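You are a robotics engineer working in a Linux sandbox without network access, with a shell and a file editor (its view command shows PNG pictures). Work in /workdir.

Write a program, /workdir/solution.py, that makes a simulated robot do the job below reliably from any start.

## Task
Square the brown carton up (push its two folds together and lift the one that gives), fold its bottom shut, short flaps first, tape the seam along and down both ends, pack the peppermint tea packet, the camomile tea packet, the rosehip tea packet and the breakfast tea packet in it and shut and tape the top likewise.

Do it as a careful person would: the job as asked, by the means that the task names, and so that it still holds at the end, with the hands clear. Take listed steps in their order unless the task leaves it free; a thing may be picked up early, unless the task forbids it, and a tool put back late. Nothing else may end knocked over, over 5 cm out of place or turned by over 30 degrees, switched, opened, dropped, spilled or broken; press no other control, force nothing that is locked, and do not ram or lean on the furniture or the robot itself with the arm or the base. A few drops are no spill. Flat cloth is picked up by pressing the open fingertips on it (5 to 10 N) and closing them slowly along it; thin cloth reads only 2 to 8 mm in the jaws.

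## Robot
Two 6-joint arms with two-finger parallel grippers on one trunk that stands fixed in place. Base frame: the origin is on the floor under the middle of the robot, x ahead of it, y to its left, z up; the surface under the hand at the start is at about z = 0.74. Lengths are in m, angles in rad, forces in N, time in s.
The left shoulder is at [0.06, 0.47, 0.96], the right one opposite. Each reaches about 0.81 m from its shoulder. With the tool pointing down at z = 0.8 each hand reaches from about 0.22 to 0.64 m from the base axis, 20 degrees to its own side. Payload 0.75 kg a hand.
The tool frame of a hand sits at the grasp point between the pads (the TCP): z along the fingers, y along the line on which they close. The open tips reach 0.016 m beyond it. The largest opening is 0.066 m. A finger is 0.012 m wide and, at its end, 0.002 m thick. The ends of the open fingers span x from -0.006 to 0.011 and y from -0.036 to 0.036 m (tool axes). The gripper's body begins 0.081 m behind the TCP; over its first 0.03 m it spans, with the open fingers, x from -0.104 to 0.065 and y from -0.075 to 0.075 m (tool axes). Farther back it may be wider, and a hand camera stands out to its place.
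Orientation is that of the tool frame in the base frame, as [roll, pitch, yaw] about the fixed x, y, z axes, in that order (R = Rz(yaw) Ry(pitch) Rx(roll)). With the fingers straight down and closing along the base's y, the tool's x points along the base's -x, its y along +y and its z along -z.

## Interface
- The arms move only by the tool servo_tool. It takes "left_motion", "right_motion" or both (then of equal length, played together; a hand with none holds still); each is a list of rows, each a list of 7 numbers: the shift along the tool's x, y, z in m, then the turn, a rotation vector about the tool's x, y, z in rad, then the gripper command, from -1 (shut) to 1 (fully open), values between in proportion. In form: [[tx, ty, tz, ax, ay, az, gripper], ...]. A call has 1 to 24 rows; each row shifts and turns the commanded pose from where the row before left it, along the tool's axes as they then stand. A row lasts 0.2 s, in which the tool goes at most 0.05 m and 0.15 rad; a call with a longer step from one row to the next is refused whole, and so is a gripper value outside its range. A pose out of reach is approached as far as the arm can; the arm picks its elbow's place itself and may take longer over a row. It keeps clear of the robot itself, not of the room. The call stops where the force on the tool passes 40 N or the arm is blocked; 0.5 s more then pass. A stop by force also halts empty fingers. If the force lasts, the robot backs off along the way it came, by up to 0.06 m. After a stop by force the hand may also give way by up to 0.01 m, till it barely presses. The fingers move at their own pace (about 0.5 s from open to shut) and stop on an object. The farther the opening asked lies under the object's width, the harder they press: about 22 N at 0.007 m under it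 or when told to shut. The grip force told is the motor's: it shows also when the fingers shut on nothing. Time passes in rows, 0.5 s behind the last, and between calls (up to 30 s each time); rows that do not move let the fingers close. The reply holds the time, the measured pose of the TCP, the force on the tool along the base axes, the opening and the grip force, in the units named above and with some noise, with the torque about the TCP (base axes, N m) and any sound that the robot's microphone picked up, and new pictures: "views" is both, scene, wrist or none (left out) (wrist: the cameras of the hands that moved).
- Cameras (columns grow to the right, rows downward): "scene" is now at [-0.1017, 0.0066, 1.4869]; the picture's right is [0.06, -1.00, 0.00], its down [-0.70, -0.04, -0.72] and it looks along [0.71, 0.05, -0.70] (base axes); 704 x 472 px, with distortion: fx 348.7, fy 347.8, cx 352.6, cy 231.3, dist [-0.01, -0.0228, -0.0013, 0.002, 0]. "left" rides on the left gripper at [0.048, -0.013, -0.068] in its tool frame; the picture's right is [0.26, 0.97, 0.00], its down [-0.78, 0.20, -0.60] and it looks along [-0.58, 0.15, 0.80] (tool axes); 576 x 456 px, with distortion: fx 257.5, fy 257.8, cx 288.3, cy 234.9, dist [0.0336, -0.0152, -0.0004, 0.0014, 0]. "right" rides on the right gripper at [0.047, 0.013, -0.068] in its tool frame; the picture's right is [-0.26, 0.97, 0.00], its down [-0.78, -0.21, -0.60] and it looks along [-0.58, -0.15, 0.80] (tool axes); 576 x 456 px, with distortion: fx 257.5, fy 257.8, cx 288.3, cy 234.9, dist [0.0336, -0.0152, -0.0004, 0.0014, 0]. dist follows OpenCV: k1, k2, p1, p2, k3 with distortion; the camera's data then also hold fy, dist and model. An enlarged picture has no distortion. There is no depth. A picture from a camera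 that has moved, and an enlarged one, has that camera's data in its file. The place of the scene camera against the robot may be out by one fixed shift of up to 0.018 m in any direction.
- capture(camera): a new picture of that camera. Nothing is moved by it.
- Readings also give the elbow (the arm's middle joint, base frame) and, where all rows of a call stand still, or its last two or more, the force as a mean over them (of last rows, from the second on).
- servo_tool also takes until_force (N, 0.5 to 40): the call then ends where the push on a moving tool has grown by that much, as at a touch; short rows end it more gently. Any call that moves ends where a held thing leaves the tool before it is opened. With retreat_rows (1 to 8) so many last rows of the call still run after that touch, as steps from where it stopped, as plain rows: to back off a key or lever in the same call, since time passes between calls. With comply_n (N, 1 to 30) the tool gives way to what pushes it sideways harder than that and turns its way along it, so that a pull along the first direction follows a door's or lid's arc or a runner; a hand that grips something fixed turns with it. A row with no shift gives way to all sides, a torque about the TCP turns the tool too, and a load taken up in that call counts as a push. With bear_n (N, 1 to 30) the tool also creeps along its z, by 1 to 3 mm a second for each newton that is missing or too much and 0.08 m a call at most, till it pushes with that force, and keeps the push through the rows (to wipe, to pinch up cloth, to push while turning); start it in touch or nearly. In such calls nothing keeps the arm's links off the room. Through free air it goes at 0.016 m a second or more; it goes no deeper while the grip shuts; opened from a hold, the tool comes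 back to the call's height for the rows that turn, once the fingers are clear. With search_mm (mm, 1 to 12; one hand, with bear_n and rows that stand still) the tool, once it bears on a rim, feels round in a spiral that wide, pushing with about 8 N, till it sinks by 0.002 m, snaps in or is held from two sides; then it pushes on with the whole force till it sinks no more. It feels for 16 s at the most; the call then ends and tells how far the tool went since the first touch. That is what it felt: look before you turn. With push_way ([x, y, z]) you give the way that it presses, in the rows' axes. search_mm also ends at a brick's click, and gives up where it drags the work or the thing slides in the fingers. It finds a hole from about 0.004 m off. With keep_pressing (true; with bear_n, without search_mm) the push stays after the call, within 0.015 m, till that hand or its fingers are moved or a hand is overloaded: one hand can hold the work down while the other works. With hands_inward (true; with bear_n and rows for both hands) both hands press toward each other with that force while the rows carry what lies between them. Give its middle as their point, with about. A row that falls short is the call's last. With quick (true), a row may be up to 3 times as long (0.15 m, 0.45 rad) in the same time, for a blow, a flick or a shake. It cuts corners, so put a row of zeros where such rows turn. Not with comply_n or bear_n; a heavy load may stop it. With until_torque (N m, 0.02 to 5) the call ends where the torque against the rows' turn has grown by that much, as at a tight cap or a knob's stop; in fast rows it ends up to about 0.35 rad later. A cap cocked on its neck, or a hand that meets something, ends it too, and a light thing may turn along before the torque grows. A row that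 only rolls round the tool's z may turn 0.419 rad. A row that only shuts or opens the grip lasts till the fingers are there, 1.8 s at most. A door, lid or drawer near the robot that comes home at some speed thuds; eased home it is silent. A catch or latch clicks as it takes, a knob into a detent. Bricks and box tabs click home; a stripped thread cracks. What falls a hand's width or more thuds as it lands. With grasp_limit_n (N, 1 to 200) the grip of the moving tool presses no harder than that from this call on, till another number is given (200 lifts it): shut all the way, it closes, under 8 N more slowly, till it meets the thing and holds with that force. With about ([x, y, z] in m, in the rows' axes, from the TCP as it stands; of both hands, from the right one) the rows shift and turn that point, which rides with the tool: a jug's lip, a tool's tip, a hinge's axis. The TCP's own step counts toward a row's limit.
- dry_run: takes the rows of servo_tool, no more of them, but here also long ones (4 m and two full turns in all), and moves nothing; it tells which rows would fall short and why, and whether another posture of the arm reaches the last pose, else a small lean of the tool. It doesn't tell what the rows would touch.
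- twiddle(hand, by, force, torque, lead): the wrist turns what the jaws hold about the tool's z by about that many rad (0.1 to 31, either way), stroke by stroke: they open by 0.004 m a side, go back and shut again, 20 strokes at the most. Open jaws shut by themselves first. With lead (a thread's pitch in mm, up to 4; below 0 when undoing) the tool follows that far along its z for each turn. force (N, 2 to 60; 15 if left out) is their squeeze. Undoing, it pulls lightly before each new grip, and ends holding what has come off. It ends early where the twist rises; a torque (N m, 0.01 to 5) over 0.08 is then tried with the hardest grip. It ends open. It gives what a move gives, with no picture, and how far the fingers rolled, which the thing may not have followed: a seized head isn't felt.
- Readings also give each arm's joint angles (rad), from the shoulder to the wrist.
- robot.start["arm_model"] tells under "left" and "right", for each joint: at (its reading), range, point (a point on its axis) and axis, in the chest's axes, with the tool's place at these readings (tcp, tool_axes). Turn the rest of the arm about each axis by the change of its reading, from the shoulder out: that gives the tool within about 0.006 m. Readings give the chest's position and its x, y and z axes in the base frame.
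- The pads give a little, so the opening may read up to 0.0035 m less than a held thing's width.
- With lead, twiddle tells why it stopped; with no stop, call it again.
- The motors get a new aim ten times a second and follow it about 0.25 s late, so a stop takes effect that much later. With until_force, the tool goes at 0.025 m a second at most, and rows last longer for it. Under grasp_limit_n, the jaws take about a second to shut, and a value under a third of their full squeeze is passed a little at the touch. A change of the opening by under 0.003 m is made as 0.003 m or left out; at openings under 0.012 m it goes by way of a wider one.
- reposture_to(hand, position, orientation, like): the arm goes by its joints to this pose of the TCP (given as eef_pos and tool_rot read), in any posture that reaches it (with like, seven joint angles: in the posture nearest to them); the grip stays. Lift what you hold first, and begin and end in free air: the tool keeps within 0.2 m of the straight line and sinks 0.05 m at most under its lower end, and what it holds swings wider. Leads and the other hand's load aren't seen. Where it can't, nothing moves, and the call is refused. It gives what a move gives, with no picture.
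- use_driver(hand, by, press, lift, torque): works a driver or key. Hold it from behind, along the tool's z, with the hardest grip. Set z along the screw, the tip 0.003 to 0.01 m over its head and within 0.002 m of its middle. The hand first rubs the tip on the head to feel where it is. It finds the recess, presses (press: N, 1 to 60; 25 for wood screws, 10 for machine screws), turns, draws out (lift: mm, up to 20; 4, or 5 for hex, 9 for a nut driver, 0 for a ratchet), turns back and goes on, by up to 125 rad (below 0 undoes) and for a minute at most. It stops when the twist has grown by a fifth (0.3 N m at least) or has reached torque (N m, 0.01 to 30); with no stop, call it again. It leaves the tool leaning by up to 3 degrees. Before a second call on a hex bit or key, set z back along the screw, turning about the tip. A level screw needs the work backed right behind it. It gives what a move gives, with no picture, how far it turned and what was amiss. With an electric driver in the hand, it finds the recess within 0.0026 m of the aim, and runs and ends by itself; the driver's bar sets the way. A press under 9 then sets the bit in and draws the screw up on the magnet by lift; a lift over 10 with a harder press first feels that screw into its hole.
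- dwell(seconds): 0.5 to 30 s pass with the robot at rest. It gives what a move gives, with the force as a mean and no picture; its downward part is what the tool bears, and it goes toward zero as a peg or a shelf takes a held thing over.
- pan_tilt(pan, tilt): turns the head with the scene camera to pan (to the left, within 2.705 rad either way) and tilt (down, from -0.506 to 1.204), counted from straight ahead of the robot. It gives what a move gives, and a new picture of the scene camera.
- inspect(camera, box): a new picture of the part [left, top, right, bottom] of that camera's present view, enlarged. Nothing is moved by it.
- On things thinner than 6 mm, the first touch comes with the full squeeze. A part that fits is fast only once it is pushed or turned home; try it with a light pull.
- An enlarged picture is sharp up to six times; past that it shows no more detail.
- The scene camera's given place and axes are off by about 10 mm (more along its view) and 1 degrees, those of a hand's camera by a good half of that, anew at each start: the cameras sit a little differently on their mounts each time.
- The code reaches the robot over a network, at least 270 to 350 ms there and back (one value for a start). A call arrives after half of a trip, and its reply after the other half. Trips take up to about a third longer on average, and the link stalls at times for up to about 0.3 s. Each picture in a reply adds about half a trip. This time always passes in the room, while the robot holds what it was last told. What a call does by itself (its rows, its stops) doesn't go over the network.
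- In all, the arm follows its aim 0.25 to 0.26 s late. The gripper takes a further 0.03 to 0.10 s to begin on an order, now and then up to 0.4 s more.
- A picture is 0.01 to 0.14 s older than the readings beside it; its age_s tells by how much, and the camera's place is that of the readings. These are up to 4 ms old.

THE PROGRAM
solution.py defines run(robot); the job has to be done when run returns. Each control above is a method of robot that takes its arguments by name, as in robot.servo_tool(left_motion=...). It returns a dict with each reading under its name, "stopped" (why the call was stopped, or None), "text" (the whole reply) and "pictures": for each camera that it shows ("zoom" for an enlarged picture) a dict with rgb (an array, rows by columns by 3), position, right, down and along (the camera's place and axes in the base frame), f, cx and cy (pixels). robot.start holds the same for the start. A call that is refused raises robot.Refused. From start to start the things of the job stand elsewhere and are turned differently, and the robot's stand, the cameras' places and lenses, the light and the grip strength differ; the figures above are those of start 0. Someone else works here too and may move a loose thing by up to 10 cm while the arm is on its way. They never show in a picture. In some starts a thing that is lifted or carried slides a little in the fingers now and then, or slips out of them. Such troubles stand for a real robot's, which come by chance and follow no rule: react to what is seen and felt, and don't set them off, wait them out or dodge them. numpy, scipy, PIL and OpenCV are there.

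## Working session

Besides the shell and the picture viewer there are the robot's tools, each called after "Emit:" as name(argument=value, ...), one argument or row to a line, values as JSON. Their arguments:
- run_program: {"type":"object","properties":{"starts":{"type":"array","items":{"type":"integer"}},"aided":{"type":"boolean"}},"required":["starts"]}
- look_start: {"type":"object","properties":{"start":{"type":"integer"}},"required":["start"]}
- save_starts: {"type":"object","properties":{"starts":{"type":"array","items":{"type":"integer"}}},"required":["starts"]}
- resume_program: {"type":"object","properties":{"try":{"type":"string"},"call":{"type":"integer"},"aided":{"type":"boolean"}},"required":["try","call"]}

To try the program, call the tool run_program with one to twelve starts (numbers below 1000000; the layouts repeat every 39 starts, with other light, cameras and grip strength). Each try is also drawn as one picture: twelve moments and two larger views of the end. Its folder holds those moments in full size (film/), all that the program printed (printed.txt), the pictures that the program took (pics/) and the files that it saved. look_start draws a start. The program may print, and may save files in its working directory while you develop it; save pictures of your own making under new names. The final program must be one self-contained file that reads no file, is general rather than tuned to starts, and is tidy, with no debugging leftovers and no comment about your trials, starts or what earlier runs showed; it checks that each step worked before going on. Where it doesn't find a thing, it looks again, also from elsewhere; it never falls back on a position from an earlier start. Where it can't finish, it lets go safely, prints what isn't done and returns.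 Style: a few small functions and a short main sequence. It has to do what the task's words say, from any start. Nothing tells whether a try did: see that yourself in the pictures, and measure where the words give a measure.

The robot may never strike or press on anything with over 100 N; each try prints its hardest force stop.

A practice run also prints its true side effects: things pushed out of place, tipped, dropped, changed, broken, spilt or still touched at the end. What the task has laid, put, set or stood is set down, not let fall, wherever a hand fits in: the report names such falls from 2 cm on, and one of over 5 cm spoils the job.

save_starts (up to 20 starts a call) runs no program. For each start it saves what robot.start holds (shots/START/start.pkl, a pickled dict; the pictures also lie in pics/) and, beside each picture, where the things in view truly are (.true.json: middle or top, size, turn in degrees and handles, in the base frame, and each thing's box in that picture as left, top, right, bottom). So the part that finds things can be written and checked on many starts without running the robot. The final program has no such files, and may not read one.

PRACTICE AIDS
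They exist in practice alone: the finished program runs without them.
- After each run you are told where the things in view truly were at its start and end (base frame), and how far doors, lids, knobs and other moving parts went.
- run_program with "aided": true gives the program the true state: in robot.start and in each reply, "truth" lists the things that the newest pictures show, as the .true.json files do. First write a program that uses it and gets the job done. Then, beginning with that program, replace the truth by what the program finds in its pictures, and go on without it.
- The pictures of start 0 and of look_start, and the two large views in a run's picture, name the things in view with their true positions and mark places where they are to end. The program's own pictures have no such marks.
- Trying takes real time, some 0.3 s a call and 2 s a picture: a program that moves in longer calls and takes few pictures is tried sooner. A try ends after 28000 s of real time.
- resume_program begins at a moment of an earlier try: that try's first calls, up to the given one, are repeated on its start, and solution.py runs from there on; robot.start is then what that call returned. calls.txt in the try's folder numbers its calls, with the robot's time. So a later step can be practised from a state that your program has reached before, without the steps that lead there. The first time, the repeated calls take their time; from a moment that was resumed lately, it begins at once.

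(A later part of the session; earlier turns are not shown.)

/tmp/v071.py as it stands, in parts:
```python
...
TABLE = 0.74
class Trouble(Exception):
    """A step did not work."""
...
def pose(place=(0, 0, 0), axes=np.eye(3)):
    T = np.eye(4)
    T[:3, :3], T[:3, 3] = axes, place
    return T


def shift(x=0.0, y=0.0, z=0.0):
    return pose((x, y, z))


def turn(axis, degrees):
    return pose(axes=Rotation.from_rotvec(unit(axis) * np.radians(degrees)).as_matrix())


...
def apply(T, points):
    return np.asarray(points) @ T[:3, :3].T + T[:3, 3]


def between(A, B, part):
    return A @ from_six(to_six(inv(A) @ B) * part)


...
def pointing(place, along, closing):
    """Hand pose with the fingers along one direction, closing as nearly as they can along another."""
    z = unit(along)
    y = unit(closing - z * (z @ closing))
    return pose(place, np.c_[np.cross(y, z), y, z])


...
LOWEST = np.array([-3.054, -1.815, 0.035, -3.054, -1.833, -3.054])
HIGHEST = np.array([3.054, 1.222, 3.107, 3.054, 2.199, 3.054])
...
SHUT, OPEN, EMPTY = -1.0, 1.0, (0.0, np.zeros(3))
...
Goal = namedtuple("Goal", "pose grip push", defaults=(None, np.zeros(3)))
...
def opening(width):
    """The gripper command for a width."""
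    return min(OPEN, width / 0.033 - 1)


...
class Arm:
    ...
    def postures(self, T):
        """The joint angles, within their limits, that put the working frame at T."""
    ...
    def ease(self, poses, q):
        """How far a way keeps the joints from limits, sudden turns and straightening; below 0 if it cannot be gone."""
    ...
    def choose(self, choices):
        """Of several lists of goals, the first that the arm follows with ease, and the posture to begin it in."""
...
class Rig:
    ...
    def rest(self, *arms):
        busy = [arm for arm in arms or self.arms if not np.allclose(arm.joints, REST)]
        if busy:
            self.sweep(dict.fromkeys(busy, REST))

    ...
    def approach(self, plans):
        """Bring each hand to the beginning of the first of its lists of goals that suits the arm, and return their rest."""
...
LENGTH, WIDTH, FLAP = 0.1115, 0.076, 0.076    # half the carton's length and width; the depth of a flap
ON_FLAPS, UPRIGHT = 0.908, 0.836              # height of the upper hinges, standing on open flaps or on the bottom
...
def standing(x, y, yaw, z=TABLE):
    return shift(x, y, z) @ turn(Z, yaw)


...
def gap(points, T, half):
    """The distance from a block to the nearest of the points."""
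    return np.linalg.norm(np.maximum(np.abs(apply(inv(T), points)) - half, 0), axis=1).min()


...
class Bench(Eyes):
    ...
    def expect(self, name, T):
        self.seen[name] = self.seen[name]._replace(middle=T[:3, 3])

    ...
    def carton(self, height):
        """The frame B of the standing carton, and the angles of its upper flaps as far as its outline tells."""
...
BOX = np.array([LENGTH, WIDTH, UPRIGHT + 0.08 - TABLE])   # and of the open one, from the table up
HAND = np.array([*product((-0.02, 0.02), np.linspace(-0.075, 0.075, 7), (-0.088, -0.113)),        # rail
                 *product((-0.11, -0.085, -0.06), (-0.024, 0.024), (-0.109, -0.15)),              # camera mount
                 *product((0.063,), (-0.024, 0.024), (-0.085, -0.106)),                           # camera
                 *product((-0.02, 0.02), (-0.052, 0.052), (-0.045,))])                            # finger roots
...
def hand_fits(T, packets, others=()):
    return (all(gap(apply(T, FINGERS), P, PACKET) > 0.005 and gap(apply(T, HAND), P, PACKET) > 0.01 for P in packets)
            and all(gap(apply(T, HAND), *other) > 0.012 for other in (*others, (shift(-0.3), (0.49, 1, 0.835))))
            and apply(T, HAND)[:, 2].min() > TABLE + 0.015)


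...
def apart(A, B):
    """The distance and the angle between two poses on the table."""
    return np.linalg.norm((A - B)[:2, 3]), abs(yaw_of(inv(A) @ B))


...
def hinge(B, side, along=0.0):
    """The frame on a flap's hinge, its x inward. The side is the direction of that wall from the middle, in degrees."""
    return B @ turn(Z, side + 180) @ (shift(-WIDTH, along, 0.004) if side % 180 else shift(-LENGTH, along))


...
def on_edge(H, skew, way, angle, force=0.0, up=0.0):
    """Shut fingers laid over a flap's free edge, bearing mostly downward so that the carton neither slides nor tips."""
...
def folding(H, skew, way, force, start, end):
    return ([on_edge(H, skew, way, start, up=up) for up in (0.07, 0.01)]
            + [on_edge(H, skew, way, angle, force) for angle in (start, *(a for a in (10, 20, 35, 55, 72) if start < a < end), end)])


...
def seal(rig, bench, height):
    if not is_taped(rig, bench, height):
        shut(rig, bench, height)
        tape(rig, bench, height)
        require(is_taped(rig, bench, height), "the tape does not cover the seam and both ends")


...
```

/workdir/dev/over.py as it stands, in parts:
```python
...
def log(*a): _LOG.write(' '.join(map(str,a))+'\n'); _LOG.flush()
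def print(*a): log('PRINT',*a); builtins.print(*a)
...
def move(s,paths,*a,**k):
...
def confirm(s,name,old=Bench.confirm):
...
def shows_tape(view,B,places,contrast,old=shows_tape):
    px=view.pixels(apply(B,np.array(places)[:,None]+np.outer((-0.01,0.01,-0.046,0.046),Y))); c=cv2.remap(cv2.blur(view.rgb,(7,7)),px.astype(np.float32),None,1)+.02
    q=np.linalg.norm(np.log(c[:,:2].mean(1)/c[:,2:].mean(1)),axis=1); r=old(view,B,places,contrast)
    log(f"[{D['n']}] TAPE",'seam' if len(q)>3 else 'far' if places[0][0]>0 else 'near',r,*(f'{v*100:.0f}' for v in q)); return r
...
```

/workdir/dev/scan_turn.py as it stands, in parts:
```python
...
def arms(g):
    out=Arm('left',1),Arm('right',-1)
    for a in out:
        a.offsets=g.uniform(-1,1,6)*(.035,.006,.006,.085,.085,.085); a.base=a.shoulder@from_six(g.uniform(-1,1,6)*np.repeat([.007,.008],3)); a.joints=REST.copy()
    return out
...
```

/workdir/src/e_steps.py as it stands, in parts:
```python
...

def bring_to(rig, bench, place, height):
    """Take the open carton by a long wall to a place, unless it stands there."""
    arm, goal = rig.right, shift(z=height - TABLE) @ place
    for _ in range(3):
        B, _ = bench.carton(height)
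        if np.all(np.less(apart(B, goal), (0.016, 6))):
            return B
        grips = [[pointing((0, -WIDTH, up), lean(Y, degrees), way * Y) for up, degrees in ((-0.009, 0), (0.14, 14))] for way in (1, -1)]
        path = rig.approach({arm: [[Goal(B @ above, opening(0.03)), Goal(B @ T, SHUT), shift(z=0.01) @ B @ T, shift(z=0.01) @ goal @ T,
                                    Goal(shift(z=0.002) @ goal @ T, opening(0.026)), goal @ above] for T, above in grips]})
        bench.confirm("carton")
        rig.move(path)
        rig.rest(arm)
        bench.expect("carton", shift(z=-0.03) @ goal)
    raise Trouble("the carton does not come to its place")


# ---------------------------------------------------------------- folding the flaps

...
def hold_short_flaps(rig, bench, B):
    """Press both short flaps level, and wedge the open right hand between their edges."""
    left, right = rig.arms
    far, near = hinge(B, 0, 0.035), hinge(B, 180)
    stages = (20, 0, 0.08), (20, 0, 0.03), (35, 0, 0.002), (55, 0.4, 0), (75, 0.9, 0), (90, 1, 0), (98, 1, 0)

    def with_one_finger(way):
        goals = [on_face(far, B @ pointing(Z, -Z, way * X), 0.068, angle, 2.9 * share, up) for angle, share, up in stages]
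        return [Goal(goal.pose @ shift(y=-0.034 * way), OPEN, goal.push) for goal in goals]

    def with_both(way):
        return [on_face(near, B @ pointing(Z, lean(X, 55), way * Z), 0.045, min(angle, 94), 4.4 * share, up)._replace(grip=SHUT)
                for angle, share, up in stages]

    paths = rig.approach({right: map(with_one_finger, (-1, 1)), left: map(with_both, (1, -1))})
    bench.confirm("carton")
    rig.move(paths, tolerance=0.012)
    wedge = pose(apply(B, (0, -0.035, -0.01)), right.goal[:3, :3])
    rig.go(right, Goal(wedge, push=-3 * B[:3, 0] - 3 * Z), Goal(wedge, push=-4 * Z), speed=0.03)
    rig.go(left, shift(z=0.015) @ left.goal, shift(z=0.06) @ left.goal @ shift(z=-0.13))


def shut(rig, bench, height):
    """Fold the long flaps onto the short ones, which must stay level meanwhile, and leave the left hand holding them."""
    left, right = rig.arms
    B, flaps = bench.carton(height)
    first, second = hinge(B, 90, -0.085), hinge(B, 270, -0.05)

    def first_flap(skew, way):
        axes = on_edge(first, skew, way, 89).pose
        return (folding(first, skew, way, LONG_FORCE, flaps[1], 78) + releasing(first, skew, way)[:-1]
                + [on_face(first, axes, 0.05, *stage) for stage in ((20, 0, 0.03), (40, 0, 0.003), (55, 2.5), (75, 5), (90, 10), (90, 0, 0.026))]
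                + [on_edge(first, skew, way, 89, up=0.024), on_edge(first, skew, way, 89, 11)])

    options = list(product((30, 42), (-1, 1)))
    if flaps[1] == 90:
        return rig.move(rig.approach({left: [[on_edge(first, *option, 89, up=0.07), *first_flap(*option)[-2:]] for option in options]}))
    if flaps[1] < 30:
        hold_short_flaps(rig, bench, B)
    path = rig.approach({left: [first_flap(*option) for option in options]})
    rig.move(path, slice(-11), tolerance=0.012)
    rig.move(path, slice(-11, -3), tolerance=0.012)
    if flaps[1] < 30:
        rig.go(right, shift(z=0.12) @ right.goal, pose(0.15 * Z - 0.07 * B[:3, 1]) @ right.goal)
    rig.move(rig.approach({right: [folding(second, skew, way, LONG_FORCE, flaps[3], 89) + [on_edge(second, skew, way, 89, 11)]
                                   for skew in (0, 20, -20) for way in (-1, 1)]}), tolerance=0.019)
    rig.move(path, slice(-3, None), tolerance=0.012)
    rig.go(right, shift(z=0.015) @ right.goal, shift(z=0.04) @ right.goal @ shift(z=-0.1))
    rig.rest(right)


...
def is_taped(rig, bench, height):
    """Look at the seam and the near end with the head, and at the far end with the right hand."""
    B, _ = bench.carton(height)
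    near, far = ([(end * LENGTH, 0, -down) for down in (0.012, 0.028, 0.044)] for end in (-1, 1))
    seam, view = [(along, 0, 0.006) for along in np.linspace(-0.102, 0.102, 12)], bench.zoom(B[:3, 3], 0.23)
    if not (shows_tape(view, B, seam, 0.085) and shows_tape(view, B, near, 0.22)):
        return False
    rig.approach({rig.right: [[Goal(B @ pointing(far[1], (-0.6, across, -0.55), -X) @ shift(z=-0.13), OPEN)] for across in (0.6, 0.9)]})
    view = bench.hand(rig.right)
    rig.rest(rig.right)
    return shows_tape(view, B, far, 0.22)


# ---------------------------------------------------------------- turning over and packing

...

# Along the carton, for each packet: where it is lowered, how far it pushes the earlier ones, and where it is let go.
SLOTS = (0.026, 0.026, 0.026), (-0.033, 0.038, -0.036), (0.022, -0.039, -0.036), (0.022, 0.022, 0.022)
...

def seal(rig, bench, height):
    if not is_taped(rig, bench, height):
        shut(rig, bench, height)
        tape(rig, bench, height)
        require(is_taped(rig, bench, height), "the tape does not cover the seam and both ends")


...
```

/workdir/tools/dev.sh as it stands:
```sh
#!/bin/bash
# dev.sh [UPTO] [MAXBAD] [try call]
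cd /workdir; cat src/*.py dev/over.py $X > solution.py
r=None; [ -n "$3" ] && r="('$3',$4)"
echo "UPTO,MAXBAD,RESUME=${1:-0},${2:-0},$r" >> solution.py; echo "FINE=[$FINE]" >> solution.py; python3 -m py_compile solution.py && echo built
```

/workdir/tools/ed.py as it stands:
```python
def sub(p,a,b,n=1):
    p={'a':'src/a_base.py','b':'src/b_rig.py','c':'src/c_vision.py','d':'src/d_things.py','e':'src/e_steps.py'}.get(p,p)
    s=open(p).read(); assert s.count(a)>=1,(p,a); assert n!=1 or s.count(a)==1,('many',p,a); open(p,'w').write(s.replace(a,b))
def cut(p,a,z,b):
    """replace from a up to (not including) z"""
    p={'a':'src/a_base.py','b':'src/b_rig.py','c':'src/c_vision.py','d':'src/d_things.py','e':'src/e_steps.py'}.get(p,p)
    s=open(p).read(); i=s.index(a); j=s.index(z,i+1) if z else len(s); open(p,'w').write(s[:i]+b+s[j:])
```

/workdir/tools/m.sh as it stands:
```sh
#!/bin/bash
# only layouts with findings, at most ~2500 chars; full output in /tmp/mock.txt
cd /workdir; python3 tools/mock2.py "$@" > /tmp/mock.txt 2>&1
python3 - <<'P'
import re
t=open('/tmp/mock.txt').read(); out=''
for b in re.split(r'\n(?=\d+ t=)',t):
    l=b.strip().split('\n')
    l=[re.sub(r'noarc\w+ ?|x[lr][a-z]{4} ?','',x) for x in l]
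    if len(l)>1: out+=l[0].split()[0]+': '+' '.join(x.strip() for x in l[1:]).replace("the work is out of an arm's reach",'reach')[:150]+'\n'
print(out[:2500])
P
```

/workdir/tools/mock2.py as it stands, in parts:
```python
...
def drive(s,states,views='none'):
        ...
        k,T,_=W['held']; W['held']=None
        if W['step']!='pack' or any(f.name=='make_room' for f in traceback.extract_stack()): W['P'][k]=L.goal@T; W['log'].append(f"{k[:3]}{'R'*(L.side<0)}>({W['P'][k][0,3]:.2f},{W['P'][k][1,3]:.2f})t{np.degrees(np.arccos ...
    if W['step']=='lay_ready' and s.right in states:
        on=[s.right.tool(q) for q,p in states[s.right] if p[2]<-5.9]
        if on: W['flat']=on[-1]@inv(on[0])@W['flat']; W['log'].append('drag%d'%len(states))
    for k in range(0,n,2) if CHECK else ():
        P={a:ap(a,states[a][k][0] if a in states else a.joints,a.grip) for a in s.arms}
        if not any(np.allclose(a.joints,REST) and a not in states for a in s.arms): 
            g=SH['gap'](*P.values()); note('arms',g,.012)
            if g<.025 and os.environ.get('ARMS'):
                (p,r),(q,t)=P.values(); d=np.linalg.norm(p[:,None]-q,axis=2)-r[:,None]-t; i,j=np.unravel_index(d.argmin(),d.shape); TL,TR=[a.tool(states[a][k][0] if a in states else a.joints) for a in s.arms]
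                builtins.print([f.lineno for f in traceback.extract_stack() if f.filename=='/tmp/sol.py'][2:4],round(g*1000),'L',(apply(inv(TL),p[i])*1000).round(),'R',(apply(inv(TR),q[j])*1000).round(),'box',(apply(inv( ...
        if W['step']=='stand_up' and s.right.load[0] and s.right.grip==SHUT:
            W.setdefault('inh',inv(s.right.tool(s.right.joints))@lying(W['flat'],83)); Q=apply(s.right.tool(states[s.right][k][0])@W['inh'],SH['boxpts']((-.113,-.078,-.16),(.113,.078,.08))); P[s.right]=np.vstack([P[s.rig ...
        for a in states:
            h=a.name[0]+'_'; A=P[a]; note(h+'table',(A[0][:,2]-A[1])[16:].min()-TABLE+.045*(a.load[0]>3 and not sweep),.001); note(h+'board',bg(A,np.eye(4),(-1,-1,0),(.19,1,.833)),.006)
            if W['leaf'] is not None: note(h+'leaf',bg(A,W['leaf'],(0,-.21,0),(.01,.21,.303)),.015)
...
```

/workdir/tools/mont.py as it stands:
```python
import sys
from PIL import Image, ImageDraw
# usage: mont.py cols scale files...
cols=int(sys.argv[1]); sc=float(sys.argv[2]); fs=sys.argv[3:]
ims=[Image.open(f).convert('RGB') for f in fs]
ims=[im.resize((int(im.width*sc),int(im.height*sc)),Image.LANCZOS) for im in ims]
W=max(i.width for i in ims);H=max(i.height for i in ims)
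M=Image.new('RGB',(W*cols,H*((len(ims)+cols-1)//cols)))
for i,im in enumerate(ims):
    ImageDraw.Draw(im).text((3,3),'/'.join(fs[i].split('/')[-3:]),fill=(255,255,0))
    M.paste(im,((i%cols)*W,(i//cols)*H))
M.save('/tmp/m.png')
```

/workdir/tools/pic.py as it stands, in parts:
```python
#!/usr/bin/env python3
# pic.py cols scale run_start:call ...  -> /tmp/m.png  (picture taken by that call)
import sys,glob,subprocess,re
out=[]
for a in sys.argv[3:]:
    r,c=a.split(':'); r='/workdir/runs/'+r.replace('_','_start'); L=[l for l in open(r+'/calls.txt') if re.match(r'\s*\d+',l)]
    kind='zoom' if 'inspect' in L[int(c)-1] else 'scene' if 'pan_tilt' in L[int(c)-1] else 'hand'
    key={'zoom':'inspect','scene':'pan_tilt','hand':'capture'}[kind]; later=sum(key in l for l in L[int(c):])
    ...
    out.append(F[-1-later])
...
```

```bash
cd /workdir && grep -h 'TAPE far' runs/071_*/log.txt | cut -d' ' -f4- | tr '\n' ';'; echo; python3 - <<'EOF'
import glob,re
for d in sorted(glob.glob('runs/07[01]_*')):
    L=[l for l in open(d+'/log.txt') if '>>' not in l]
    for i,l in enumerate(L):
        if re.search(r'r:\S+ e=\S+ w=66 F=\S+ l:\S+ e=\S+ w=0',l):
            f=lambda s:' '.join(re.findall(r'[lr][bt]\d+',s)[-3:] if False else [x for x in re.findall(r'[lr][bt]\d+',s) if x[1]==('t' if int(l.split()[2].split(',')[2])<870 else 'b')])
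            B=[m for m in L[:i] if 'see carton' in m][-1].split()[3]
            print(d[5:].replace('_start',':'),B,'|',f(l),'|',f(L[i+1]),L[i+1].split()[3],'|',f(L[i+2]),'|',f(L[i+3]))
EOF
python3 tools/pic.py 3 0.7 071_24:458 071_24:511 071_9:203 2>&1 | tail -1; grep 'TAPE near' runs/071_start9/log.txt
```

```text
True 35 47 43;True 41 57 57;True 37 26 26;True 29 43 48;True 28 44 41;False 24 19 30;False 22 19 34;True 26 22 33;True 52 41 35;True 34 28 33;True 36 39 36;True 32 52 53;True 38 45 39;True 34 46 41;
070:1 373,-112,-38 | lb97 rb91 | lb101 rb92 e=1,-2,-2 | lb101 rb91 | lb102 rb91
070:10 382,-116,-38 | lb95 rb93 | lb97 rb95 e=-2,1,-0 | lb96 rb96 | lb97 rb97
070:10 390,-124,-33 | lt92 rt94 | lt93 rt97 e=1,-1,0 | lt94 rt98 | lt94 rt98
070:12 434,-123,-37 | lb97 rb92 | lb100 rb93 e=-1,-1,-1 | lb100 rb88 | lb99 rb88
070:17 380,-117,-38 | lb97 rb90 | lb99 rb92 e=2,-2,-1 | lb100 rb93 | lb100 rb93
070:17 380,-119,-33 | lt90 rt95 | lt91 rt98 e=1,-0,-1 | lt91 rt98 | lt91 rt99
070:2 379,-119,-38 | lb96 rb91 | lb100 rb93 e=-2,-1,-2 | lb101 rb93 | lb101 rb93
070:2 384,-122,-33 | lt91 rt95 | lt92 rt98 e=1,-1,-1 | lt92 rt98 | lt92 rt98
070:22 373,-115,-38 | lb95 rb91 | lb98 rb93 e=2,-2,0 | lb98 rb93 | lb100 rb94
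070:22 385,-122,-34 | lt90 rt96 | lt91 rt98 e=1,-2,-1 | lt92 rt98 | lt92 rt98
070:26 428,-116,-37 | lb97 rb93 | lb99 rb95 e=1,-1,0 |  | lb98 rb94
070:29 379,-118,-37 | lb97 rb94 | lb100 rb97 e=-0,1,-1 | lb100 rb92 | lb100 rb92
070:29 382,-124,-35 | lt92 rt95 | lt92 rt97 e=2,-1,0 | lt92 rt97 | lt92 rt97
070:3 385,-117,-38 | lb99 rb91 | lb102 rb92 e=-2,-2,-3 | lb102 rb93 | lb103 rb93
070:37 380,-118,-39 | lb96 rb92 | lb99 rb93 e=-0,-1,0 | lb99 rb88 | lb100 rb88
070:37 385,-125,-34 | lt92 rt96 | lt94 rt99 e=1,-1,-2 | lt94 rt99 | lt94 rt99
070:4 383,-118,-40 | lb96 rb93 | lb99 rb95 e=-1,-2,-0 | lb100 rb91 | lb100 rb91
070:4 380,-118,-33 | lt92 rt96 | lt93 rt98 e=3,-0,-2 | lt94 rt99 | lt94 rt99
070:8 380,-116,-38 | lb98 rb96 | lb98 rb98 e=-2,1,-3 | lb98 rb99 | lb98 rb99
070:8 385,-122,-34 | lt94 rt95 | lt95 rt96 e=-1,-0,-2 | lt95 rt96 | lt96 rt96
071:1 375,-120,-38 | lb98 rb93 | lb101 rb93 e=1,-2,-2 | lb102 rb93 | lb102 rb93
071:11 381,-120,-38 | lb98 rb93 | lb100 rb94 e=-1,-1,-0 | lb101 rb94 | lb101 rb95
071:12 431,-120,-37 | lb98 rb92 | lb100 rb94 e=0,0,-1 | lb100 rb93 | lb100 rb92
071:15 382,-120,-38 | lb96 rb96 | lb100 rb97 e=-0,-2,-2 | lb100 rb80 | lb100 rb82
071:17 379,-121,-38 | lb96 rb93 | lb99 rb93 e=1,-1,-1 | lb100 rb88 | lb100 rb88
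071:24 376,-115,-38 | lb97 rb93 | lb100 rb94 e=-0,-1,-3 | lb101 rb94 | lb101 rb95
071:24 380,-121,-33 | lt88 rt95 | lt90 rt97 e=1,-2,-1 | lt90 rt97 | lt90 rt98
071:26 432,-121,-38 | lb96 rb92 | lb99 rb94 e=0,-1,-0 |  | lb98 rb93
071:3 383,-112,-39 | lb98 rb96 | lb100 rb97 e=-3,-1,-1 | lb101 rb93 | lb101 rb93
071:31 382,-120,-38 | lb99 rb94 | lb101 rb96 e=-1,0,-1 |  | lb102 rb96
071:34 382,-119,-38 | lb96 rb96 | lb100 rb96 e=1,-2,-2 | lb100 rb90 | lb101 rb90
071:4 377,-115,-39 | lb98 rb95 | lb100 rb96 e=1,-1,-1 | lb100 rb89 | lb101 rb90
071:9 374,-109,-39 | lb98 rb93 | lb101 rb95 e=-1,-3,-2 | lb102 rb95 | lb102 rb95
507_right.png 563_right.png 026_left.png
[215] TAPE near False 43 37 13
[219] TAPE near False 44 36 16
[261] TAPE near True 43 37 32
```

```bash
cd /workdir && python3 - <<'EOF'
import glob,re,numpy as np
R={0:[],1:[]}
for d in sorted(glob.glob('runs/07[01]_*')):
    L=[l for l in open(d+'/log.txt') if '>>' not in l]
    def tb(i):
        m=[x for x in (re.search(r'box (\S+?),(\S+?),\S+?,(\S+?),t',l) for l in L[:i+1]) if x][-1]; x,y,a=map(float,m.groups()); a=np.radians((a+90)%180)
        return np.array([x,y])-76*np.array([np.cos(a),np.sin(a)]),np.array([np.sin(a),-np.cos(a)]),np.array([np.cos(a),np.sin(a)])
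    for i,l in enumerate(L):
        if re.search(r'r:\S+ e=\S+ w=66 F=\S+ l:\S+ e=\S+ w=0',l):
            up=int(int(l.split()[2].split(',')[2])<870); j=[k for k in range(i) if 'see carton' in L[k]][-1]; B=np.array(L[j].split()[3].split(',')[:2],float)
            c,u,v=tb(j); p=lambda k:np.array(L[k].split()[2][2:].split(',')[:2],float)
            g=lambda k,s:int(([x for m in L[:k+1] for x in re.findall(s+'bt'[up]+r'(\d+)',m)])[-1])
            R[up].append([(B-c)@u,(B-c)@v,(p(i)-tb(i)[0])@tb(i)[1],(p(i+1)-tb(i+1)[0])@tb(i+1)[1],(tb(i+1)[0]-tb(i)[0])@u,(tb(i)[0]-c)@u,g(i+2,'l'),g(i+2,'r')])
np.set_printoptions(precision=1,suppress=True)
for k in R: A=np.array(R[k]); print(k,A.mean(0),A.std(0))
A=np.array(R[0]); print(A[np.argsort(A[:,-1])][:8])
EOF
```

```text
0 [ -1.4   0.2  11.3  -2.3  -0.1   1.6 100.   92.1] [3.  3.5 3.  3.6 0.3 1.3 1.4 3.7]
1 [ 4.9 -1.3 16.4  6.6 -0.2  0.  92.7 97.8] [2.6 3.8 2.9 3.4 0.3 0.  1.6 0.9]
[[  3.3  -1.3  14.8   4.    0.    0.6 100.   80. ]
 [ -3.2  -2.8  10.9  -3.3   0.    0.6 100.   88. ]
 [  3.9  -2.1  15.9   3.2   0.    0.6  99.   88. ]
 [ -2.1   0.7   9.4  -1.3   0.    0.6 100.   88. ]
 [  2.1   8.2  14.7   2.6   0.    0.  100.   89. ]
 [ -5.7   0.5   7.5  -6.1   0.    2.3 100.   90. ]
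 [  5.4   7.4  15.6   3.6   0.    2.8 100.   91. ]
 [  0.8   2.   12.5   1.8   0.    2.3 101.   91. ]]
```

View /tmp/m.png

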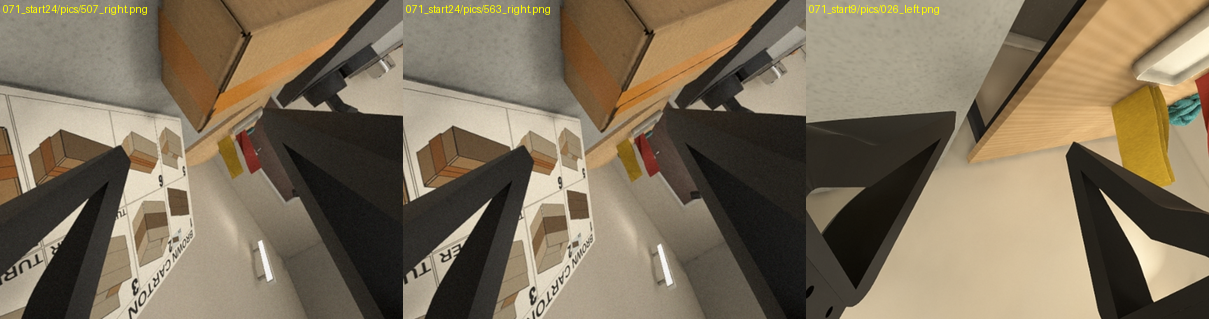

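```bash
cd /workdir && grep -E 'L1159 ' runs/071_*/log.txt | sed 's/runs.071_start//; s/.log.txt:/ /' | cut -c1-118; sed -n '/^def on_edge/,/^def on_face/p' src/e_steps.py; ls runs/071_start15/film | tr '\n' ' '; grep -E '^ *(169|190)\b' runs/071_start15/calls.txt | cut -c1-100
```

```text
1 [145] L1159 r:429,-138,915 e=3,-3,1 w=0 F=-4,-4,12 | box 424,-63,864,141.0,t90 bb88 bw93 fb90 lb90 lw87 rb90 rw87
11 [183] L1159 r:431,-135,915 e=-0,1,1 w=0 F=-3,-3,13 | box 432,-61,864,141.0,t90 bb89 bw93 fb90 lb90 lw87 rb90 rw87
12 [144] L1159 r:483,-134,914 e=1,1,0 w=0 F=-4,-3,12 | box 481,-60,864,144.0,t90 bb89 bw93 fb90 lb90 lw87 rb90 rw87
15 [169] L1159 r:426,-84,941 e=10,6,27 w=0 F=1,-0,29 | box 412,-24,864,139.0,t90 bb79 bw92 fb90 ft-7 lb90 lw88 rb90 rw
15 [190] L1159 r:416,-94,930 e=5,2,17 w=0 F=-8,-5,24 | box 422,-20,864,137.0,t90 bb75 bw91 fb90 ft5 lb90 lw89 rb90 rw8
15 [346] L1159 r:422,-74,919 e=-0,2,5 w=0 F=-5,-8,18 | box 435,8,864,128.0,t90 bb84 bw91 fb90 ft5 lb90 lw89 rb90 rw89
17 [222] L1159 r:431,-137,913 e=1,-0,-1 w=0 F=-2,-1,12 | box 425,-66,864,142.0,t90 bb88 bw92 fb90 lb90 lw88 rb90 rw88
24 [140] L1159 r:429,-132,913 e=2,-2,-1 w=0 F=-0,-1,10 | box 422,-55,864,142.0,t90 bb88 bw92 fb90 lb90 lw88 rb90 rw88
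24 [394] L1159 r:431,-133,840 e=-1,-1,-2 w=0 F=-5,-4,15 | box 415,-52,790,-33.0,t90 bb90 bt89 bw92 ft90 lb90 lt90 lw88
26 [157] L1159 r:483,-137,913 e=0,0,-1 w=0 F=-1,-1,10 | box 477,-68,864,142.0,t90 bb88 bw92 fb90 lb90 lw88 rb90 rw88
3 [128] L1159 r:433,-130,915 e=0,-1,1 w=0 F=-4,-3,12 | box 431,-54,864,141.0,t90 bb89 bw92 fb90 lb90 lw88 rb90 rw88
31 [142] L1159 r:434,-136,916 e=1,1,2 w=0 F=-4,-4,14 | box 430,-65,864,141.0,t90 bb89 bw93 fb90 lb90 lw87 rb90 rw87
34 [155] L1159 r:434,-135,913 e=2,-0,-1 w=0 F=3,0,10 | box 434,-66,864,141.0,t90 bb88 bw93 fb90 lb90 lw87 rb90 rw87
4 [188] L1159 r:428,-131,914 e=0,1,0 w=0 F=-2,-3,12 | box 416,-62,864,141.0,t90 bb88 bw92 fb90 lb90 lw88 rb90 rw88
9 [158] L1159 r:422,-122,922 e=3,0,8 w=0 F=-3,-4,18 | box 434,-53,864,140.0,t90 bb84 bw93 fb90 ft5 lb90 lw87 rb90 rw87
def on_edge(H, skew, way, angle, force=0.0, up=0.0):
    """Shut fingers laid over a flap's free edge, bearing mostly downward so that the carton neither slides nor tips."""
    sine, cosine = np.sin(np.radians(angle)), np.cos(np.radians(angle))
    down = force / max(sine, 1 / 3)
    inward = max(0, force * min(1, angle / 10) - down * sine) / max(cosine, 0.5)
    T = H @ shift(FLAP * sine, 0, FLAP * cosine + up) @ turn(Z, skew) @ laid_over(70 - angle / 10, way)
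    return Goal(T, SHUT, inward * H[:3, 0] - down * Z)


def on_face(H, axes, radius, angle, force=0.0, up=0.0):
00_0s.png 01_40s.png 02_85s.png 03_113s.png 04_165s.png 05_228s.png 06_325s.png 07_453s.png 08_630s.png 09_741s.png 10_869s.png 11_996s.png 169 417.2 s servo_tool
190 467.0 s servo_tool
```

```bash
cd /workdir && cat > /tmp/s.py <<'EOF'
exec(open('/workdir/dev/scan_turn.py').read().split("if __name__")[0])
for h in (ON_FLAPS,UPRIGHT):
 for x in (.378,.43):
  g=np.random.default_rng(1); R=[]
  for k in range(30):
    a=arms(g)[1]; d=g.uniform(-1,1,3)*(.014,.014,6); B=standing(x+d[0],-.12+d[1],-35+d[2],h); H=hinge(B,270,-.05)
    R.append([max([a.ease([t.pose for t in w],q) for q in a.postures(w[0].pose)],default=-1) for skew in (0,20,-20) for way in (-1,1) for w in [folding(H,skew,way,4,0,89)]])
  print(h,x,np.min(R,0).round(2),np.median(R,0).round(2))
B=standing(.378,-.12,-35,ON_FLAPS); H=hinge(B,270,-.05)
for skew in (0,10,20):
  for way in (-1,1):
    T=on_edge(H,skew,way,89).pose; print(skew,way,round(gap(apply(T,HAND),B@shift(z=-.1),(.113,.078,.106))*1000),[[q.round(2) for q in a.postures(on_edge(H,skew,way,an,up=u).pose)] for an,u in((0,.07),(89,0))])
print('first'); H=hinge(B,90,-.085)
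for skew in (30,42):
  for way in (-1,1):
    T=on_edge(H,skew,way,89).pose; print(skew,way,round(gap(apply(T,HAND),B@shift(z=-.1),(.113,.078,.106))*1000))
EOF
python3 /tmp/s.py | sed 's/array//g'
```

```text
0.908 0.378 [ 0.09  0.09  0.42  0.42 -0.04 -0.04] [0.31 0.31 0.46 0.46 0.02 0.02]
0.908 0.43 [ 0.2   0.2   0.45  0.45 -0.03 -0.03] [0.32 0.32 0.48 0.48 0.04 0.04]
0.836 0.378 [0.31 0.31 0.43 0.43 0.25 0.25] [0.42 0.42 0.46 0.46 0.29 0.29]
0.836 0.43 [0.36 0.36 0.45 0.45 0.24 0.24] [0.44 0.44 0.48 0.48 0.28 0.28]
0 -1 0 [[([ 0.46, -0.3 ,  2.34,  1.72,  0.47,  2.8 ]), ([ 0.46, -0.3 ,  2.34, -1.42, -0.47, -0.34])], [([0.6 , 0.22, 2.22, 2.36, 0.45, 2.13]), ([ 0.6 ,  0.22,  2.22, -0.78, -0.45, -1.01])]]
0 1 0 [[([ 0.46, -0.3 ,  2.34,  1.72,  0.47, -0.34]), ([ 0.46, -0.3 ,  2.34, -1.42, -0.47,  2.8 ])], [([ 0.6 ,  0.22,  2.22,  2.36,  0.45, -1.01]), ([ 0.6 ,  0.22,  2.22, -0.78, -0.45,  2.13])]]
10 -1 0 [[([ 0.36, -0.23,  2.28,  1.57,  0.72,  2.82]), ([ 0.36, -0.23,  2.28, -1.57, -0.72, -0.32])], [([0.52, 0.25, 2.16, 1.97, 0.58, 2.35]), ([ 0.52,  0.25,  2.16, -1.17, -0.58, -0.79])]]
10 1 0 [[([ 0.36, -0.23,  2.28,  1.57,  0.72, -0.32]), ([ 0.36, -0.23,  2.28, -1.57, -0.72,  2.82])], [([ 0.52,  0.25,  2.16,  1.97,  0.58, -0.79]), ([ 0.52,  0.25,  2.16, -1.17, -0.58,  2.35])]]
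20 -1 0 [[([ 0.28, -0.15,  2.2 ,  1.47,  0.94,  2.8 ]), ([ 0.28, -0.15,  2.2 , -1.67, -0.94, -0.34])], [([0.45, 0.3 , 2.08, 1.7 , 0.73, 2.47]), ([ 0.45,  0.3 ,  2.08, -1.44, -0.73, -0.67])]]
20 1 0 [[([ 0.28, -0.15,  2.2 ,  1.47,  0.94, -0.34]), ([ 0.28, -0.15,  2.2 , -1.67, -0.94,  2.8 ])], [([ 0.45,  0.3 ,  2.08,  1.7 ,  0.73, -0.67]), ([ 0.45,  0.3 ,  2.08, -1.44, -0.73,  2.47])]]
first
30 -1 0
30 1 0
42 -1 0
42 1 0
```

```bash
cd /workdir && cp -r src /tmp/src_071 && cat > /tmp/e.py <<'EOF'
exec(open('tools/ed.py').read())
cut('e','# ---------------------------------------------------------------- turning over and packing','# Along the carton, for each packet','''# ---------------------------------------------------------------- packing

''')
cut('e','def bring_to(','# ---------------------------------------------------------------- folding the flaps','''# ---------------------------------------------------------------- carrying the carton between both hands

CLASP_LEVELS = {ON_FLAPS: 0.832, UPRIGHT: 0.82}


def on_wall(side, way, C, roll, slope, skew, out, force=0.0, up=0.0):
    """Fingertips against a long wall, the left ones shut so that both right ones bear. C lies on the axis through the hands."""
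    T = shift(0, side * (WIDTH + 0.002 + out), up) @ turn(Z, skew) @ turn(X, side * slope) @ turn(Y, roll)
    return Goal(C @ T @ pointing((0, 0, 0), -side * Y, way * X), SHUT if side > 0 else opening(0.06), -side * force * C[:3, 1])


def clasping(side, start, end, roll):
    high, above = (pose((*C[:2, 3], 0.945), C[:3, :3]) for C in (start, end))
    for (slope, skew), way in product([(35, 28)] if side > 0 else [(35, 0), (48, 0)], (1, -1)):
        taking = [(start, 0, 10, skew, 0.03, 0, 0.15), *((start, 0, slope, skew, *press) for press in ((0.02, 0), (0.003, 0), (0.003, 6)))]
        shifting = [(between(start, end, part), 0, slope, skew, 0.003, 6, 0.012) for part in (0, 0.5, 1)]
        turning = [(high, 0, 25, skew, 0.002, 6), *((above, part, 0, 0, 0, 6) for part in np.linspace(0, roll, 5)), (above, roll, 25, skew, 0.002, 6)]
        leaving = [(end, roll, slope, skew, *press) for press in ((0.003, 6), (0.003, 0), (0.025, 0), (0.05, 0, 0.14))]
        goals = [on_wall(side, way, *stage) for stage in taking + (turning if roll else shifting) + leaving]
        if hand_fits(goals[1].pose, ()) and hand_fits(goals[-2].pose, ()):
            yield goals


def carry(rig, bench, B, goal, rolls=(0,)):
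    start, end = (pose((*T[:2, 3], CLASP_LEVELS[round(T[2, 3], 3)]), T[:3, :3]) for T in (B, goal))
    for along, roll in product((0, -0.025, -0.05), rolls):
        plans = {arm: list(clasping(arm.side, start @ shift(along), end @ shift(-along if roll else along, 0, 0.002), roll)) for arm in rig.arms}
        if all(arm.choose(ways) for arm, ways in plans.items()):
            break
    paths = rig.approach(plans)
    bench.confirm("carton")
    rig.move(paths, slice(3))
    rig.move(paths, slice(3, -4), speed=0.08)
    rig.move(paths, slice(-4, None))
    rig.rest()
    bench.expect("carton", shift(z=-0.02) @ goal)


def bring_to(rig, bench, place, height):
    """Take the carton to a place, unless it stands there."""
    for _ in range(3):
        B, _ = bench.carton(height)
        if np.all(np.less(apart(B, place), (0.016, 6.5))):
            return B
        carry(rig, bench, B, shift(z=height - TABLE) @ place)
    raise Trouble("the carton does not come to its place")


def turn_over(rig, bench):
    """Turn the carton onto its taped bottom."""
    carry(rig, bench, bench.carton(ON_FLAPS)[0], shift(z=UPRIGHT - TABLE) @ bench.packing_place, (180, -180))
    bench.obstacles = [(bench.packing_place, BOX)]


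''')
sub('e','for skew in (0, 20, -20) for way in (-1, 1)]}), tolerance=0.019)','for skew in (0, 8) for way in (-1, 1)]}), tolerance=0.014)')
sub('e','apply(B, (0, -0.035, -0.01))','apply(B, (-0.005, -0.035, -0.01))')
sub('e','''def seal(rig, bench, height):
''','''def seal(rig, bench, height):
    bring_to(rig, bench, bench.station, height)
''')
sub('e','return shows_tape(view, B, far, 0.22)','return shows_tape(view, B, far, 0.13)')
EOF
python3 /tmp/e.py; JIT=1 tools/m.sh; grep -B6 -A6 'TROUBLE' runs/071_start24/log.txt | grep -v '>>' | sed -n '14,28p' | cut -c1-150
```

```text
0: seal:arms=10@1193
1: seal:arms=10@1193
2: FAIL bend_short_flap (0.836,) reach [1143, 1093, 1078, 86, 322, 26] FAIL bend_short_flap (0.836,) reach [1143, 1093, 1078, 86, 322, 26] FAIL seal (0.8
3: seal:arms=10@1193
4: seal:arms=10@1193
5: seal:arms=10@1193
6: FAIL bend_short_flap (0.836,) reach [1143, 1093, 1078, 86, 322, 26] FAIL bend_short_flap (0.836,) reach [1143, 1093, 1078, 86, 322, 26] FAIL seal (0.8
7: FAIL bend_short_flap (0.836,) reach [1143, 1093, 1078, 86, 322, 26] FAIL bend_short_flap (0.836,) reach [1143, 1093, 1078, 86, 322, 26] FAIL seal (0.8
8: FAIL bend_short_flap (0.836,) reach [1143, 1093, 1078, 86, 322, 26] FAIL bend_short_flap (0.836,) reach [1143, 1093, 1078, 86, 322, 26] FAIL seal (0.8
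9: seal:arms=10@1193
10: seal:arms=10@1193
11: FAIL bend_short_flap (0.836,) reach [1143, 1093, 1078, 86, 322, 26] FAIL bend_short_flap (0.836,) reach [1143, 1093, 1078, 86, 322, 26] FAIL seal (0.8
12: seal:arms=10@1193
13: seal:arms=10@1193
14: seal:arms=10@1193
15: FAIL bend_short_flap (0.836,) reach [1143, 1093, 1078, 86, 322, 26] FAIL bend_short_flap (0.836,) reach [1143, 1093, 1078, 86, 322, 26] FAIL seal (0.8
16: FAIL bend_short_flap (0.836,) reach [1143, 1093, 1078, 86, 322, 26] FAIL bend_short_flap (0.836,) reach [1143, 1093, 1078, 86, 322, 26] FAIL seal (0.8
17: FAIL bend_short_flap (0.836,) reach [1143, 1093, 1078, 86, 322, 26] FAIL bend_short_flap (0.836,) reach [1143, 1093, 1078, 86, 322, 26] FAIL seal (0.8
18: FAIL bend_short_flap (0.836,) reach [1143, 1093, 1078, 86, 322, 26] FAIL bend_short_flap (0.836,) reach [1143, 1093, 1078, 86, 322, 26] FAIL seal (0.8
19: FAIL bend_short_flap (0.836,) reach [1143, 1093, 1078, 86, 322, 26] FAIL bend_short_flap (0.836,) reach [1143, 1093, 1078, 86, 322, 26] FAIL seal (0.8
20: FAIL bend_short_flap (0.836,) reach [1143, 1093, 1078, 86, 322, 26] FAIL bend_short_flap (0.836,) reach [1143, 1093, 1078, 86, 322, 26] FAIL seal (0.8
21: FAIL bend_short_flap (0.836,) reach [1143, 1093, 1078, 86, 322, 26] FAIL bend_short_flap (0.836,) reach [1143, 1093, 1078, 86, 322, 26] FAIL seal (0.8
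22: seal:arms=10@1193
23: FAIL bend_short_flap (0.836,) reach [1143, 1093, 1078, 86, 322, 26] FAIL bend_short_flap (0.836,) reach [1143, 1093, 1078, 86, 322, 26] FAIL seal (0.8
24: FAIL bend_short_flap (0.836,) reach [1143, 1093, 1078, 86, 322, 26] FAIL bend_short_flap (0.836,) reach [1143, 1093, 1078, 86, 322, 26] FAIL seal (0.8
25: FAIL bend_short_flap (0.836,) reach [1143, 1093, 1078, 86, 322, 26] FAIL bend_short_flap (0.83
[223] L1377/1358/906/892 l:467,322,762 e=-2,-1,-1 w=46 F=0,-0,4 
[224] L1377/1358/909 l:467,322,819 e=-1,-1,-4 w=46 F=-2,0,-3 
[225] L1377/1358 l:406,345,983 e=-0,0,-2 w=46 F=-0,-1,-3 | box 372,71,790,1.0,t90 fb90 lb90 lw87 rb90 rw87
[228] L1377/1362 l:403,-45,853 e=-3,-3,3 w=46 F=0,-1,2 | box 372,71,790,1.0,t90 bb90 bw93 fb90 lw87 rb90 rw87
[229] L1377/1363 l:409,-51,826 e=3,-9,23 w=46 F=-2,1,15 | box 378,58,790,1.0,t90 bb90 bw93 fb90 lb90 rb90 rw87
TROUBLE at [1554, 1377, 1363, 1492, 342, 26]
PRINT pack: the left hand is not where it was sent
[230] L1401/1389 l:405,-42,977 e=-0,-0,-6 w=46 F=-6,7,-3 | box 378,59,790,1.0,t90 bb90 bw93 fb90 lw87 rb90 rw87
[232] L1401/1390 l:471,332,785 e=2,-2,2 w=46 F=-5,3,4 | box 378,59,790,1.0,t90 bb90 fb90 lb90 lw87 rb90 rw87
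[233] L1401/1392 l:471,331,775 e=2,-3,2 w=46 F=1,-1,4 
[234] L1401/1392 l:471,331,772 e=2,-3,9 w=46 F=-3,1,17 
[236] L1405 l:469,331,763 e=-0,-2,-0 w=64 F=0,-1,1 
--
[450] L1288/1254 r:495,-678,746 e=0,-1,1 w=43 F=-3,3,3 
[451] L1288/1255 r:493,-677,834 e=-1,-0,-1 w=43 F=4,-3,-4 
```

```bash
cd /workdir && cat >> dev/scan_turn.py <<'EOF'
EOF
cat > dev/scan_c.py <<'EOF'
exec(open('/workdir/dev/scan_turn.py').read().split("def tw")[0])
from collections import Counter
def why(a,goals):
    for q in a.postures(goals[0].pose)[:1]:
        for i,gl in enumerate(goals):
            if a.ease([g.pose for g in goals[:i+1]],q)<=0:
                lo,hi=LOWEST.copy(),HIGHEST.copy(); LOWEST[:]=-9;HIGHEST[:]=9; p=a.postures(gl.pose); LOWEST[:]=lo;HIGHEST[:]=hi
                return f"{i}:"+(','.join(f'{v:.1f}' for v in p[0][2:]) if p else 'far')
        return 'ok'
    return '0'
for x in (.378,.40,.43):
  S=standing(x,-.12,-35); P=standing(x,.7*(x-.385),0)
  for name,F,G,h0,h1,rolls in (('PS',P,S,.82,.82,(0,)),('SS',S,S,.82,.82,(0,)),('ss',S,S,.832,.832,(0,)),('PP',P,P,.82,.82,(0,)),('turn',S,P,.832,.82,(180,-180))):
    g=np.random.default_rng(1); n=0; c=Counter()
    for k in range(20):
        A=arms(g); d=g.uniform(-1,1,3)*((.016,.016,6) if name=='PS' else (.03,.045,14)); L=[]
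        start,end=shift(d[0],d[1],h0-TABLE)@F@turn(Z,d[2]),shift(z=h1-TABLE)@G
        for along, roll in product(ALONG, rolls):
            W=[list(clasping(a.side,start@shift(along),end@shift(-along if roll else along,0,.002),roll)) for a in A]
            if all(a.choose(w) for a,w in zip(A,W)): c[along]+=1; break
            if along==0: L.append(' | '.join(' '.join(why(a,w) for w in ws) for a,ws in zip(A,W)))
        else:
            n+=1
            if n<2: print('    ',(d*(1000,1000,1)).round(),*L)
    print(name,x,'X',n,dict(c))
EOF
python3 -c "ALONG=(0,-.025,.025,-.05,.05);exec(open('dev/scan_c.py').read())"
```

```text
PS 0.378 X 0 {0: 3, 0.025: 17}
     [-23. -13. -11.] ok ok | 
SS 0.378 X 1 {0: 2, 0.025: 16, 0.05: 1}
     [-23. -13. -11.] ok ok | 5:2.6,3.1,0.2,-3.1
ss 0.378 X 1 {0.025: 16, 0: 2, 0.05: 1}
PP 0.378 X 0 {0: 20}
turn 0.378 X 0 {0: 20}
PS 0.4 X 0 {0: 20}
     [-23. -13. -11.] ok ok | 5:2.5,2.9,0.2,-3.0
SS 0.4 X 1 {0: 18, 0.025: 1}
ss 0.4 X 0 {0: 19, 0.025: 1}
PP 0.4 X 0 {0: 20}
turn 0.4 X 0 {0: 20}
PS 0.43 X 0 {0: 20}
SS 0.43 X 0 {0: 18, -0.025: 2}
ss 0.43 X 0 {0: 18, -0.025: 2}
PP 0.43 X 0 {0: 20}
turn 0.43 X 0 {0: 18, -0.025: 2}
```

```bash
cd /workdir && cat > /tmp/e.py <<'EOF'
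exec(open('tools/ed.py').read())
sub('e','product((0, -0.025, -0.05), rolls)','product((0, 0.025, -0.025, 0.05, -0.05), rolls)')
sub('e','[(35, 0), (48, 0)]','[(35, 0), (26, 0), (48, 0)]')
EOF
python3 /tmp/e.py; python3 -c "ALONG=(0,.025,-.025,.05,-.05);exec(open('dev/scan_c.py').read())" | grep -v 'X 0 {0: 20}'; sed -i "s/note('arms',g,.012)/note('arms',g,.009)/" tools/mock2.py; JIT=1 tools/m.sh | head -12
```

```text
     [-23. -13. -11.] ok ok | 
SS 0.378 X 1 {0: 13, 0.025: 5, 0.05: 1}
     [-23. -13. -11.] ok ok | 5:2.6,3.1,0.2,-3.1
ss 0.378 X 1 {0: 15, 0.025: 3, 0.05: 1}
     [-23. -13. -11.] ok ok | 5:2.5,2.9,0.2,-3.0
SS 0.4 X 1 {0: 18, 0.025: 1}
ss 0.4 X 0 {0: 19, 0.025: 1}
SS 0.43 X 0 {0: 18, -0.025: 2}
ss 0.43 X 0 {0: 18, -0.025: 2}
turn 0.43 X 0 {0: 18, -0.025: 2}
7: seal:r_board=6@1230
8: seal:r_board=6@1230
15: bend_sh:r_leaf=11@1147 begin_s:r_leaf=-4@1230
21: seal:r_board=6@1230
37: lay_rea:l_packet=2@927
38: seal:l_board=6@1168 seal:r_board=4@1230
```

```bash
cd /workdir && for d in runs/07[01]_*; do grep -h -B2 -A9 '>>.*held thing' $d/log.txt | grep -E 'held thing|w=2[0-9] |w=4[4-9]|see gun' | sed "s/^/${d##*/0}: /; s/_start/:/" | cut -c1-105; done | head -48
```

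```text
70:12: [221] L1371/1359 r:522,-480,882 e=-2,-2,-5 w=22 F=1,-0,-6 
70:12:    [224] >> ['stopped in row 3 (right hand): the held thing left the tool; the commanded pose is n
70:12: [237] see gun  585,-445,45   
70:17: [293] L1259 r:352,-268,1004 e=1,3,0 w=22 F=5,3,0 
70:17:    [297] >> ['heard: thud', 'stopped in row 12 (right hand): the held thing left the tool; the com
70:17: PRINT seal: a move was stopped: stopped in row 12 (right hand): the held thing left the tool; the 
70:17: [308] see gun  472,-540,47  true 474,-545,46.0 
70:2: [435] L1259 r:352,-267,931 e=3,4,-1 w=22 F=5,2,-2 
70:2:    [440] >> ['stopped in row 4 (right hand): the held thing left the tool; the commanded pose is no
70:2: PRINT seal: a move was stopped: stopped in row 4 (right hand): the held thing left the tool; the co
70:2: [452] see gun  545,-611,32   
70:26: [41] L947/916/895/889 l:670,261,766 e=0,1,3 w=46 F=-10,2,2 
70:26: [42] L947/916/897 l:666,261,812 e=-3,1,-6 w=46 F=-0,1,-4 
70:26:    [43] >> ['stopped in row 8 (left hand): the held thing left the tool; the commanded pose is now
70:26: PRINT lay ready: a move was stopped: stopped in row 8 (left hand): the held thing left the tool; t
70:26: [241] L1371/1359 r:499,-476,882 e=-1,-0,-5 w=22 F=0,-0,-8 
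70:26:    [242] >> ['heard: thud', 'stopped in row 5 (right hand): the held thing left the tool; the comm
70:29: [282] L1244/1214/895/889 r:524,-508,747 e=-1,-2,-0 w=22 F=-5,0,4 
70:29:    [283] >> ['stopped in row 5 (right hand): the held thing left the tool; the commanded pose is n
70:29: PRINT take gun: a move was stopped: stopped in row 5 (right hand): the held thing left the tool; t
70:29: [289] see gun  539,-493,19  true 543,-496,18.0 
70:29: [298] L1244/1214/895/889 r:512,-519,747 e=0,0,0 w=22 F=-4,1,2 
70:29: [299] L1244/1214/897 r:512,-521,835 e=0,-1,-2 w=22 F=6,-0,-8 
71:12: [161] L1277/1264/1233/906/892 r:524,-484,748 e=2,-0,1 w=22 F=-5,0,2 
71:12:    [162] >> ['stopped in row 5 (right hand): the held thing left the tool; the commanded pose is n
71:12: PRINT begin strip: a move was stopped: stopped in row 5 (right hand): the held thing left the tool
71:12: [170] see gun  547,-479,11  true 551,-479,11.0 
71:17: [87] L958/927/906/892 l:462,82,763 e=-1,-2,0 w=46 F=2,-3,6 
71:17: [88] L958/927/909 l:461,84,812 e=-2,-0,-6 w=46 F=0,0,-4 
71:17:    [89] >> ['stopped in row 4 (left hand): the held thing left the tool; the commanded pose is now
71:17: PRINT lay ready: a move was stopped: stopped in row 4 (left hand): the held thing left the tool; t
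71:17: [238] L1277/1264/1233/906/892 r:417,-572,747 e=1,-0,0 w=22 F=-2,-0,2 
71:17:    [239] >> ['stopped in row 5 (right hand): the held thing left the tool; the commanded pose is n
71:17: PRINT begin strip: a move was stopped: stopped in row 5 (right hand): the held thing left the tool
71:17: [247] see gun  424,-562,14  true 425,-567,13.0 
71:24: [171] L1285 r:345,-267,1004 e=0,1,-0 w=22 F=5,4,0 
71:24:    [175] >> ['heard: thud', 'stopped in row 12 (right hand): the held thing left the tool; the com
71:24: PRINT seal: a move was stopped: stopped in row 12 (right hand): the held thing left the tool; the 
71:24: [410] L1277/1264/1233/906/892 r:500,-669,748 e=-0,-1,1 w=22 F=-5,2,2 
71:24:    [411] >> ['stopped in row 5 (right hand): the held thing left the tool; the commanded pose is n
71:24: PRINT begin strip: a move was stopped: stopped in row 5 (right hand): the held thing left the tool
71:24: [419] see gun  525,-655,11   
```

```bash
cd /workdir && tools/dev.sh 0 7
```

```text
built
```

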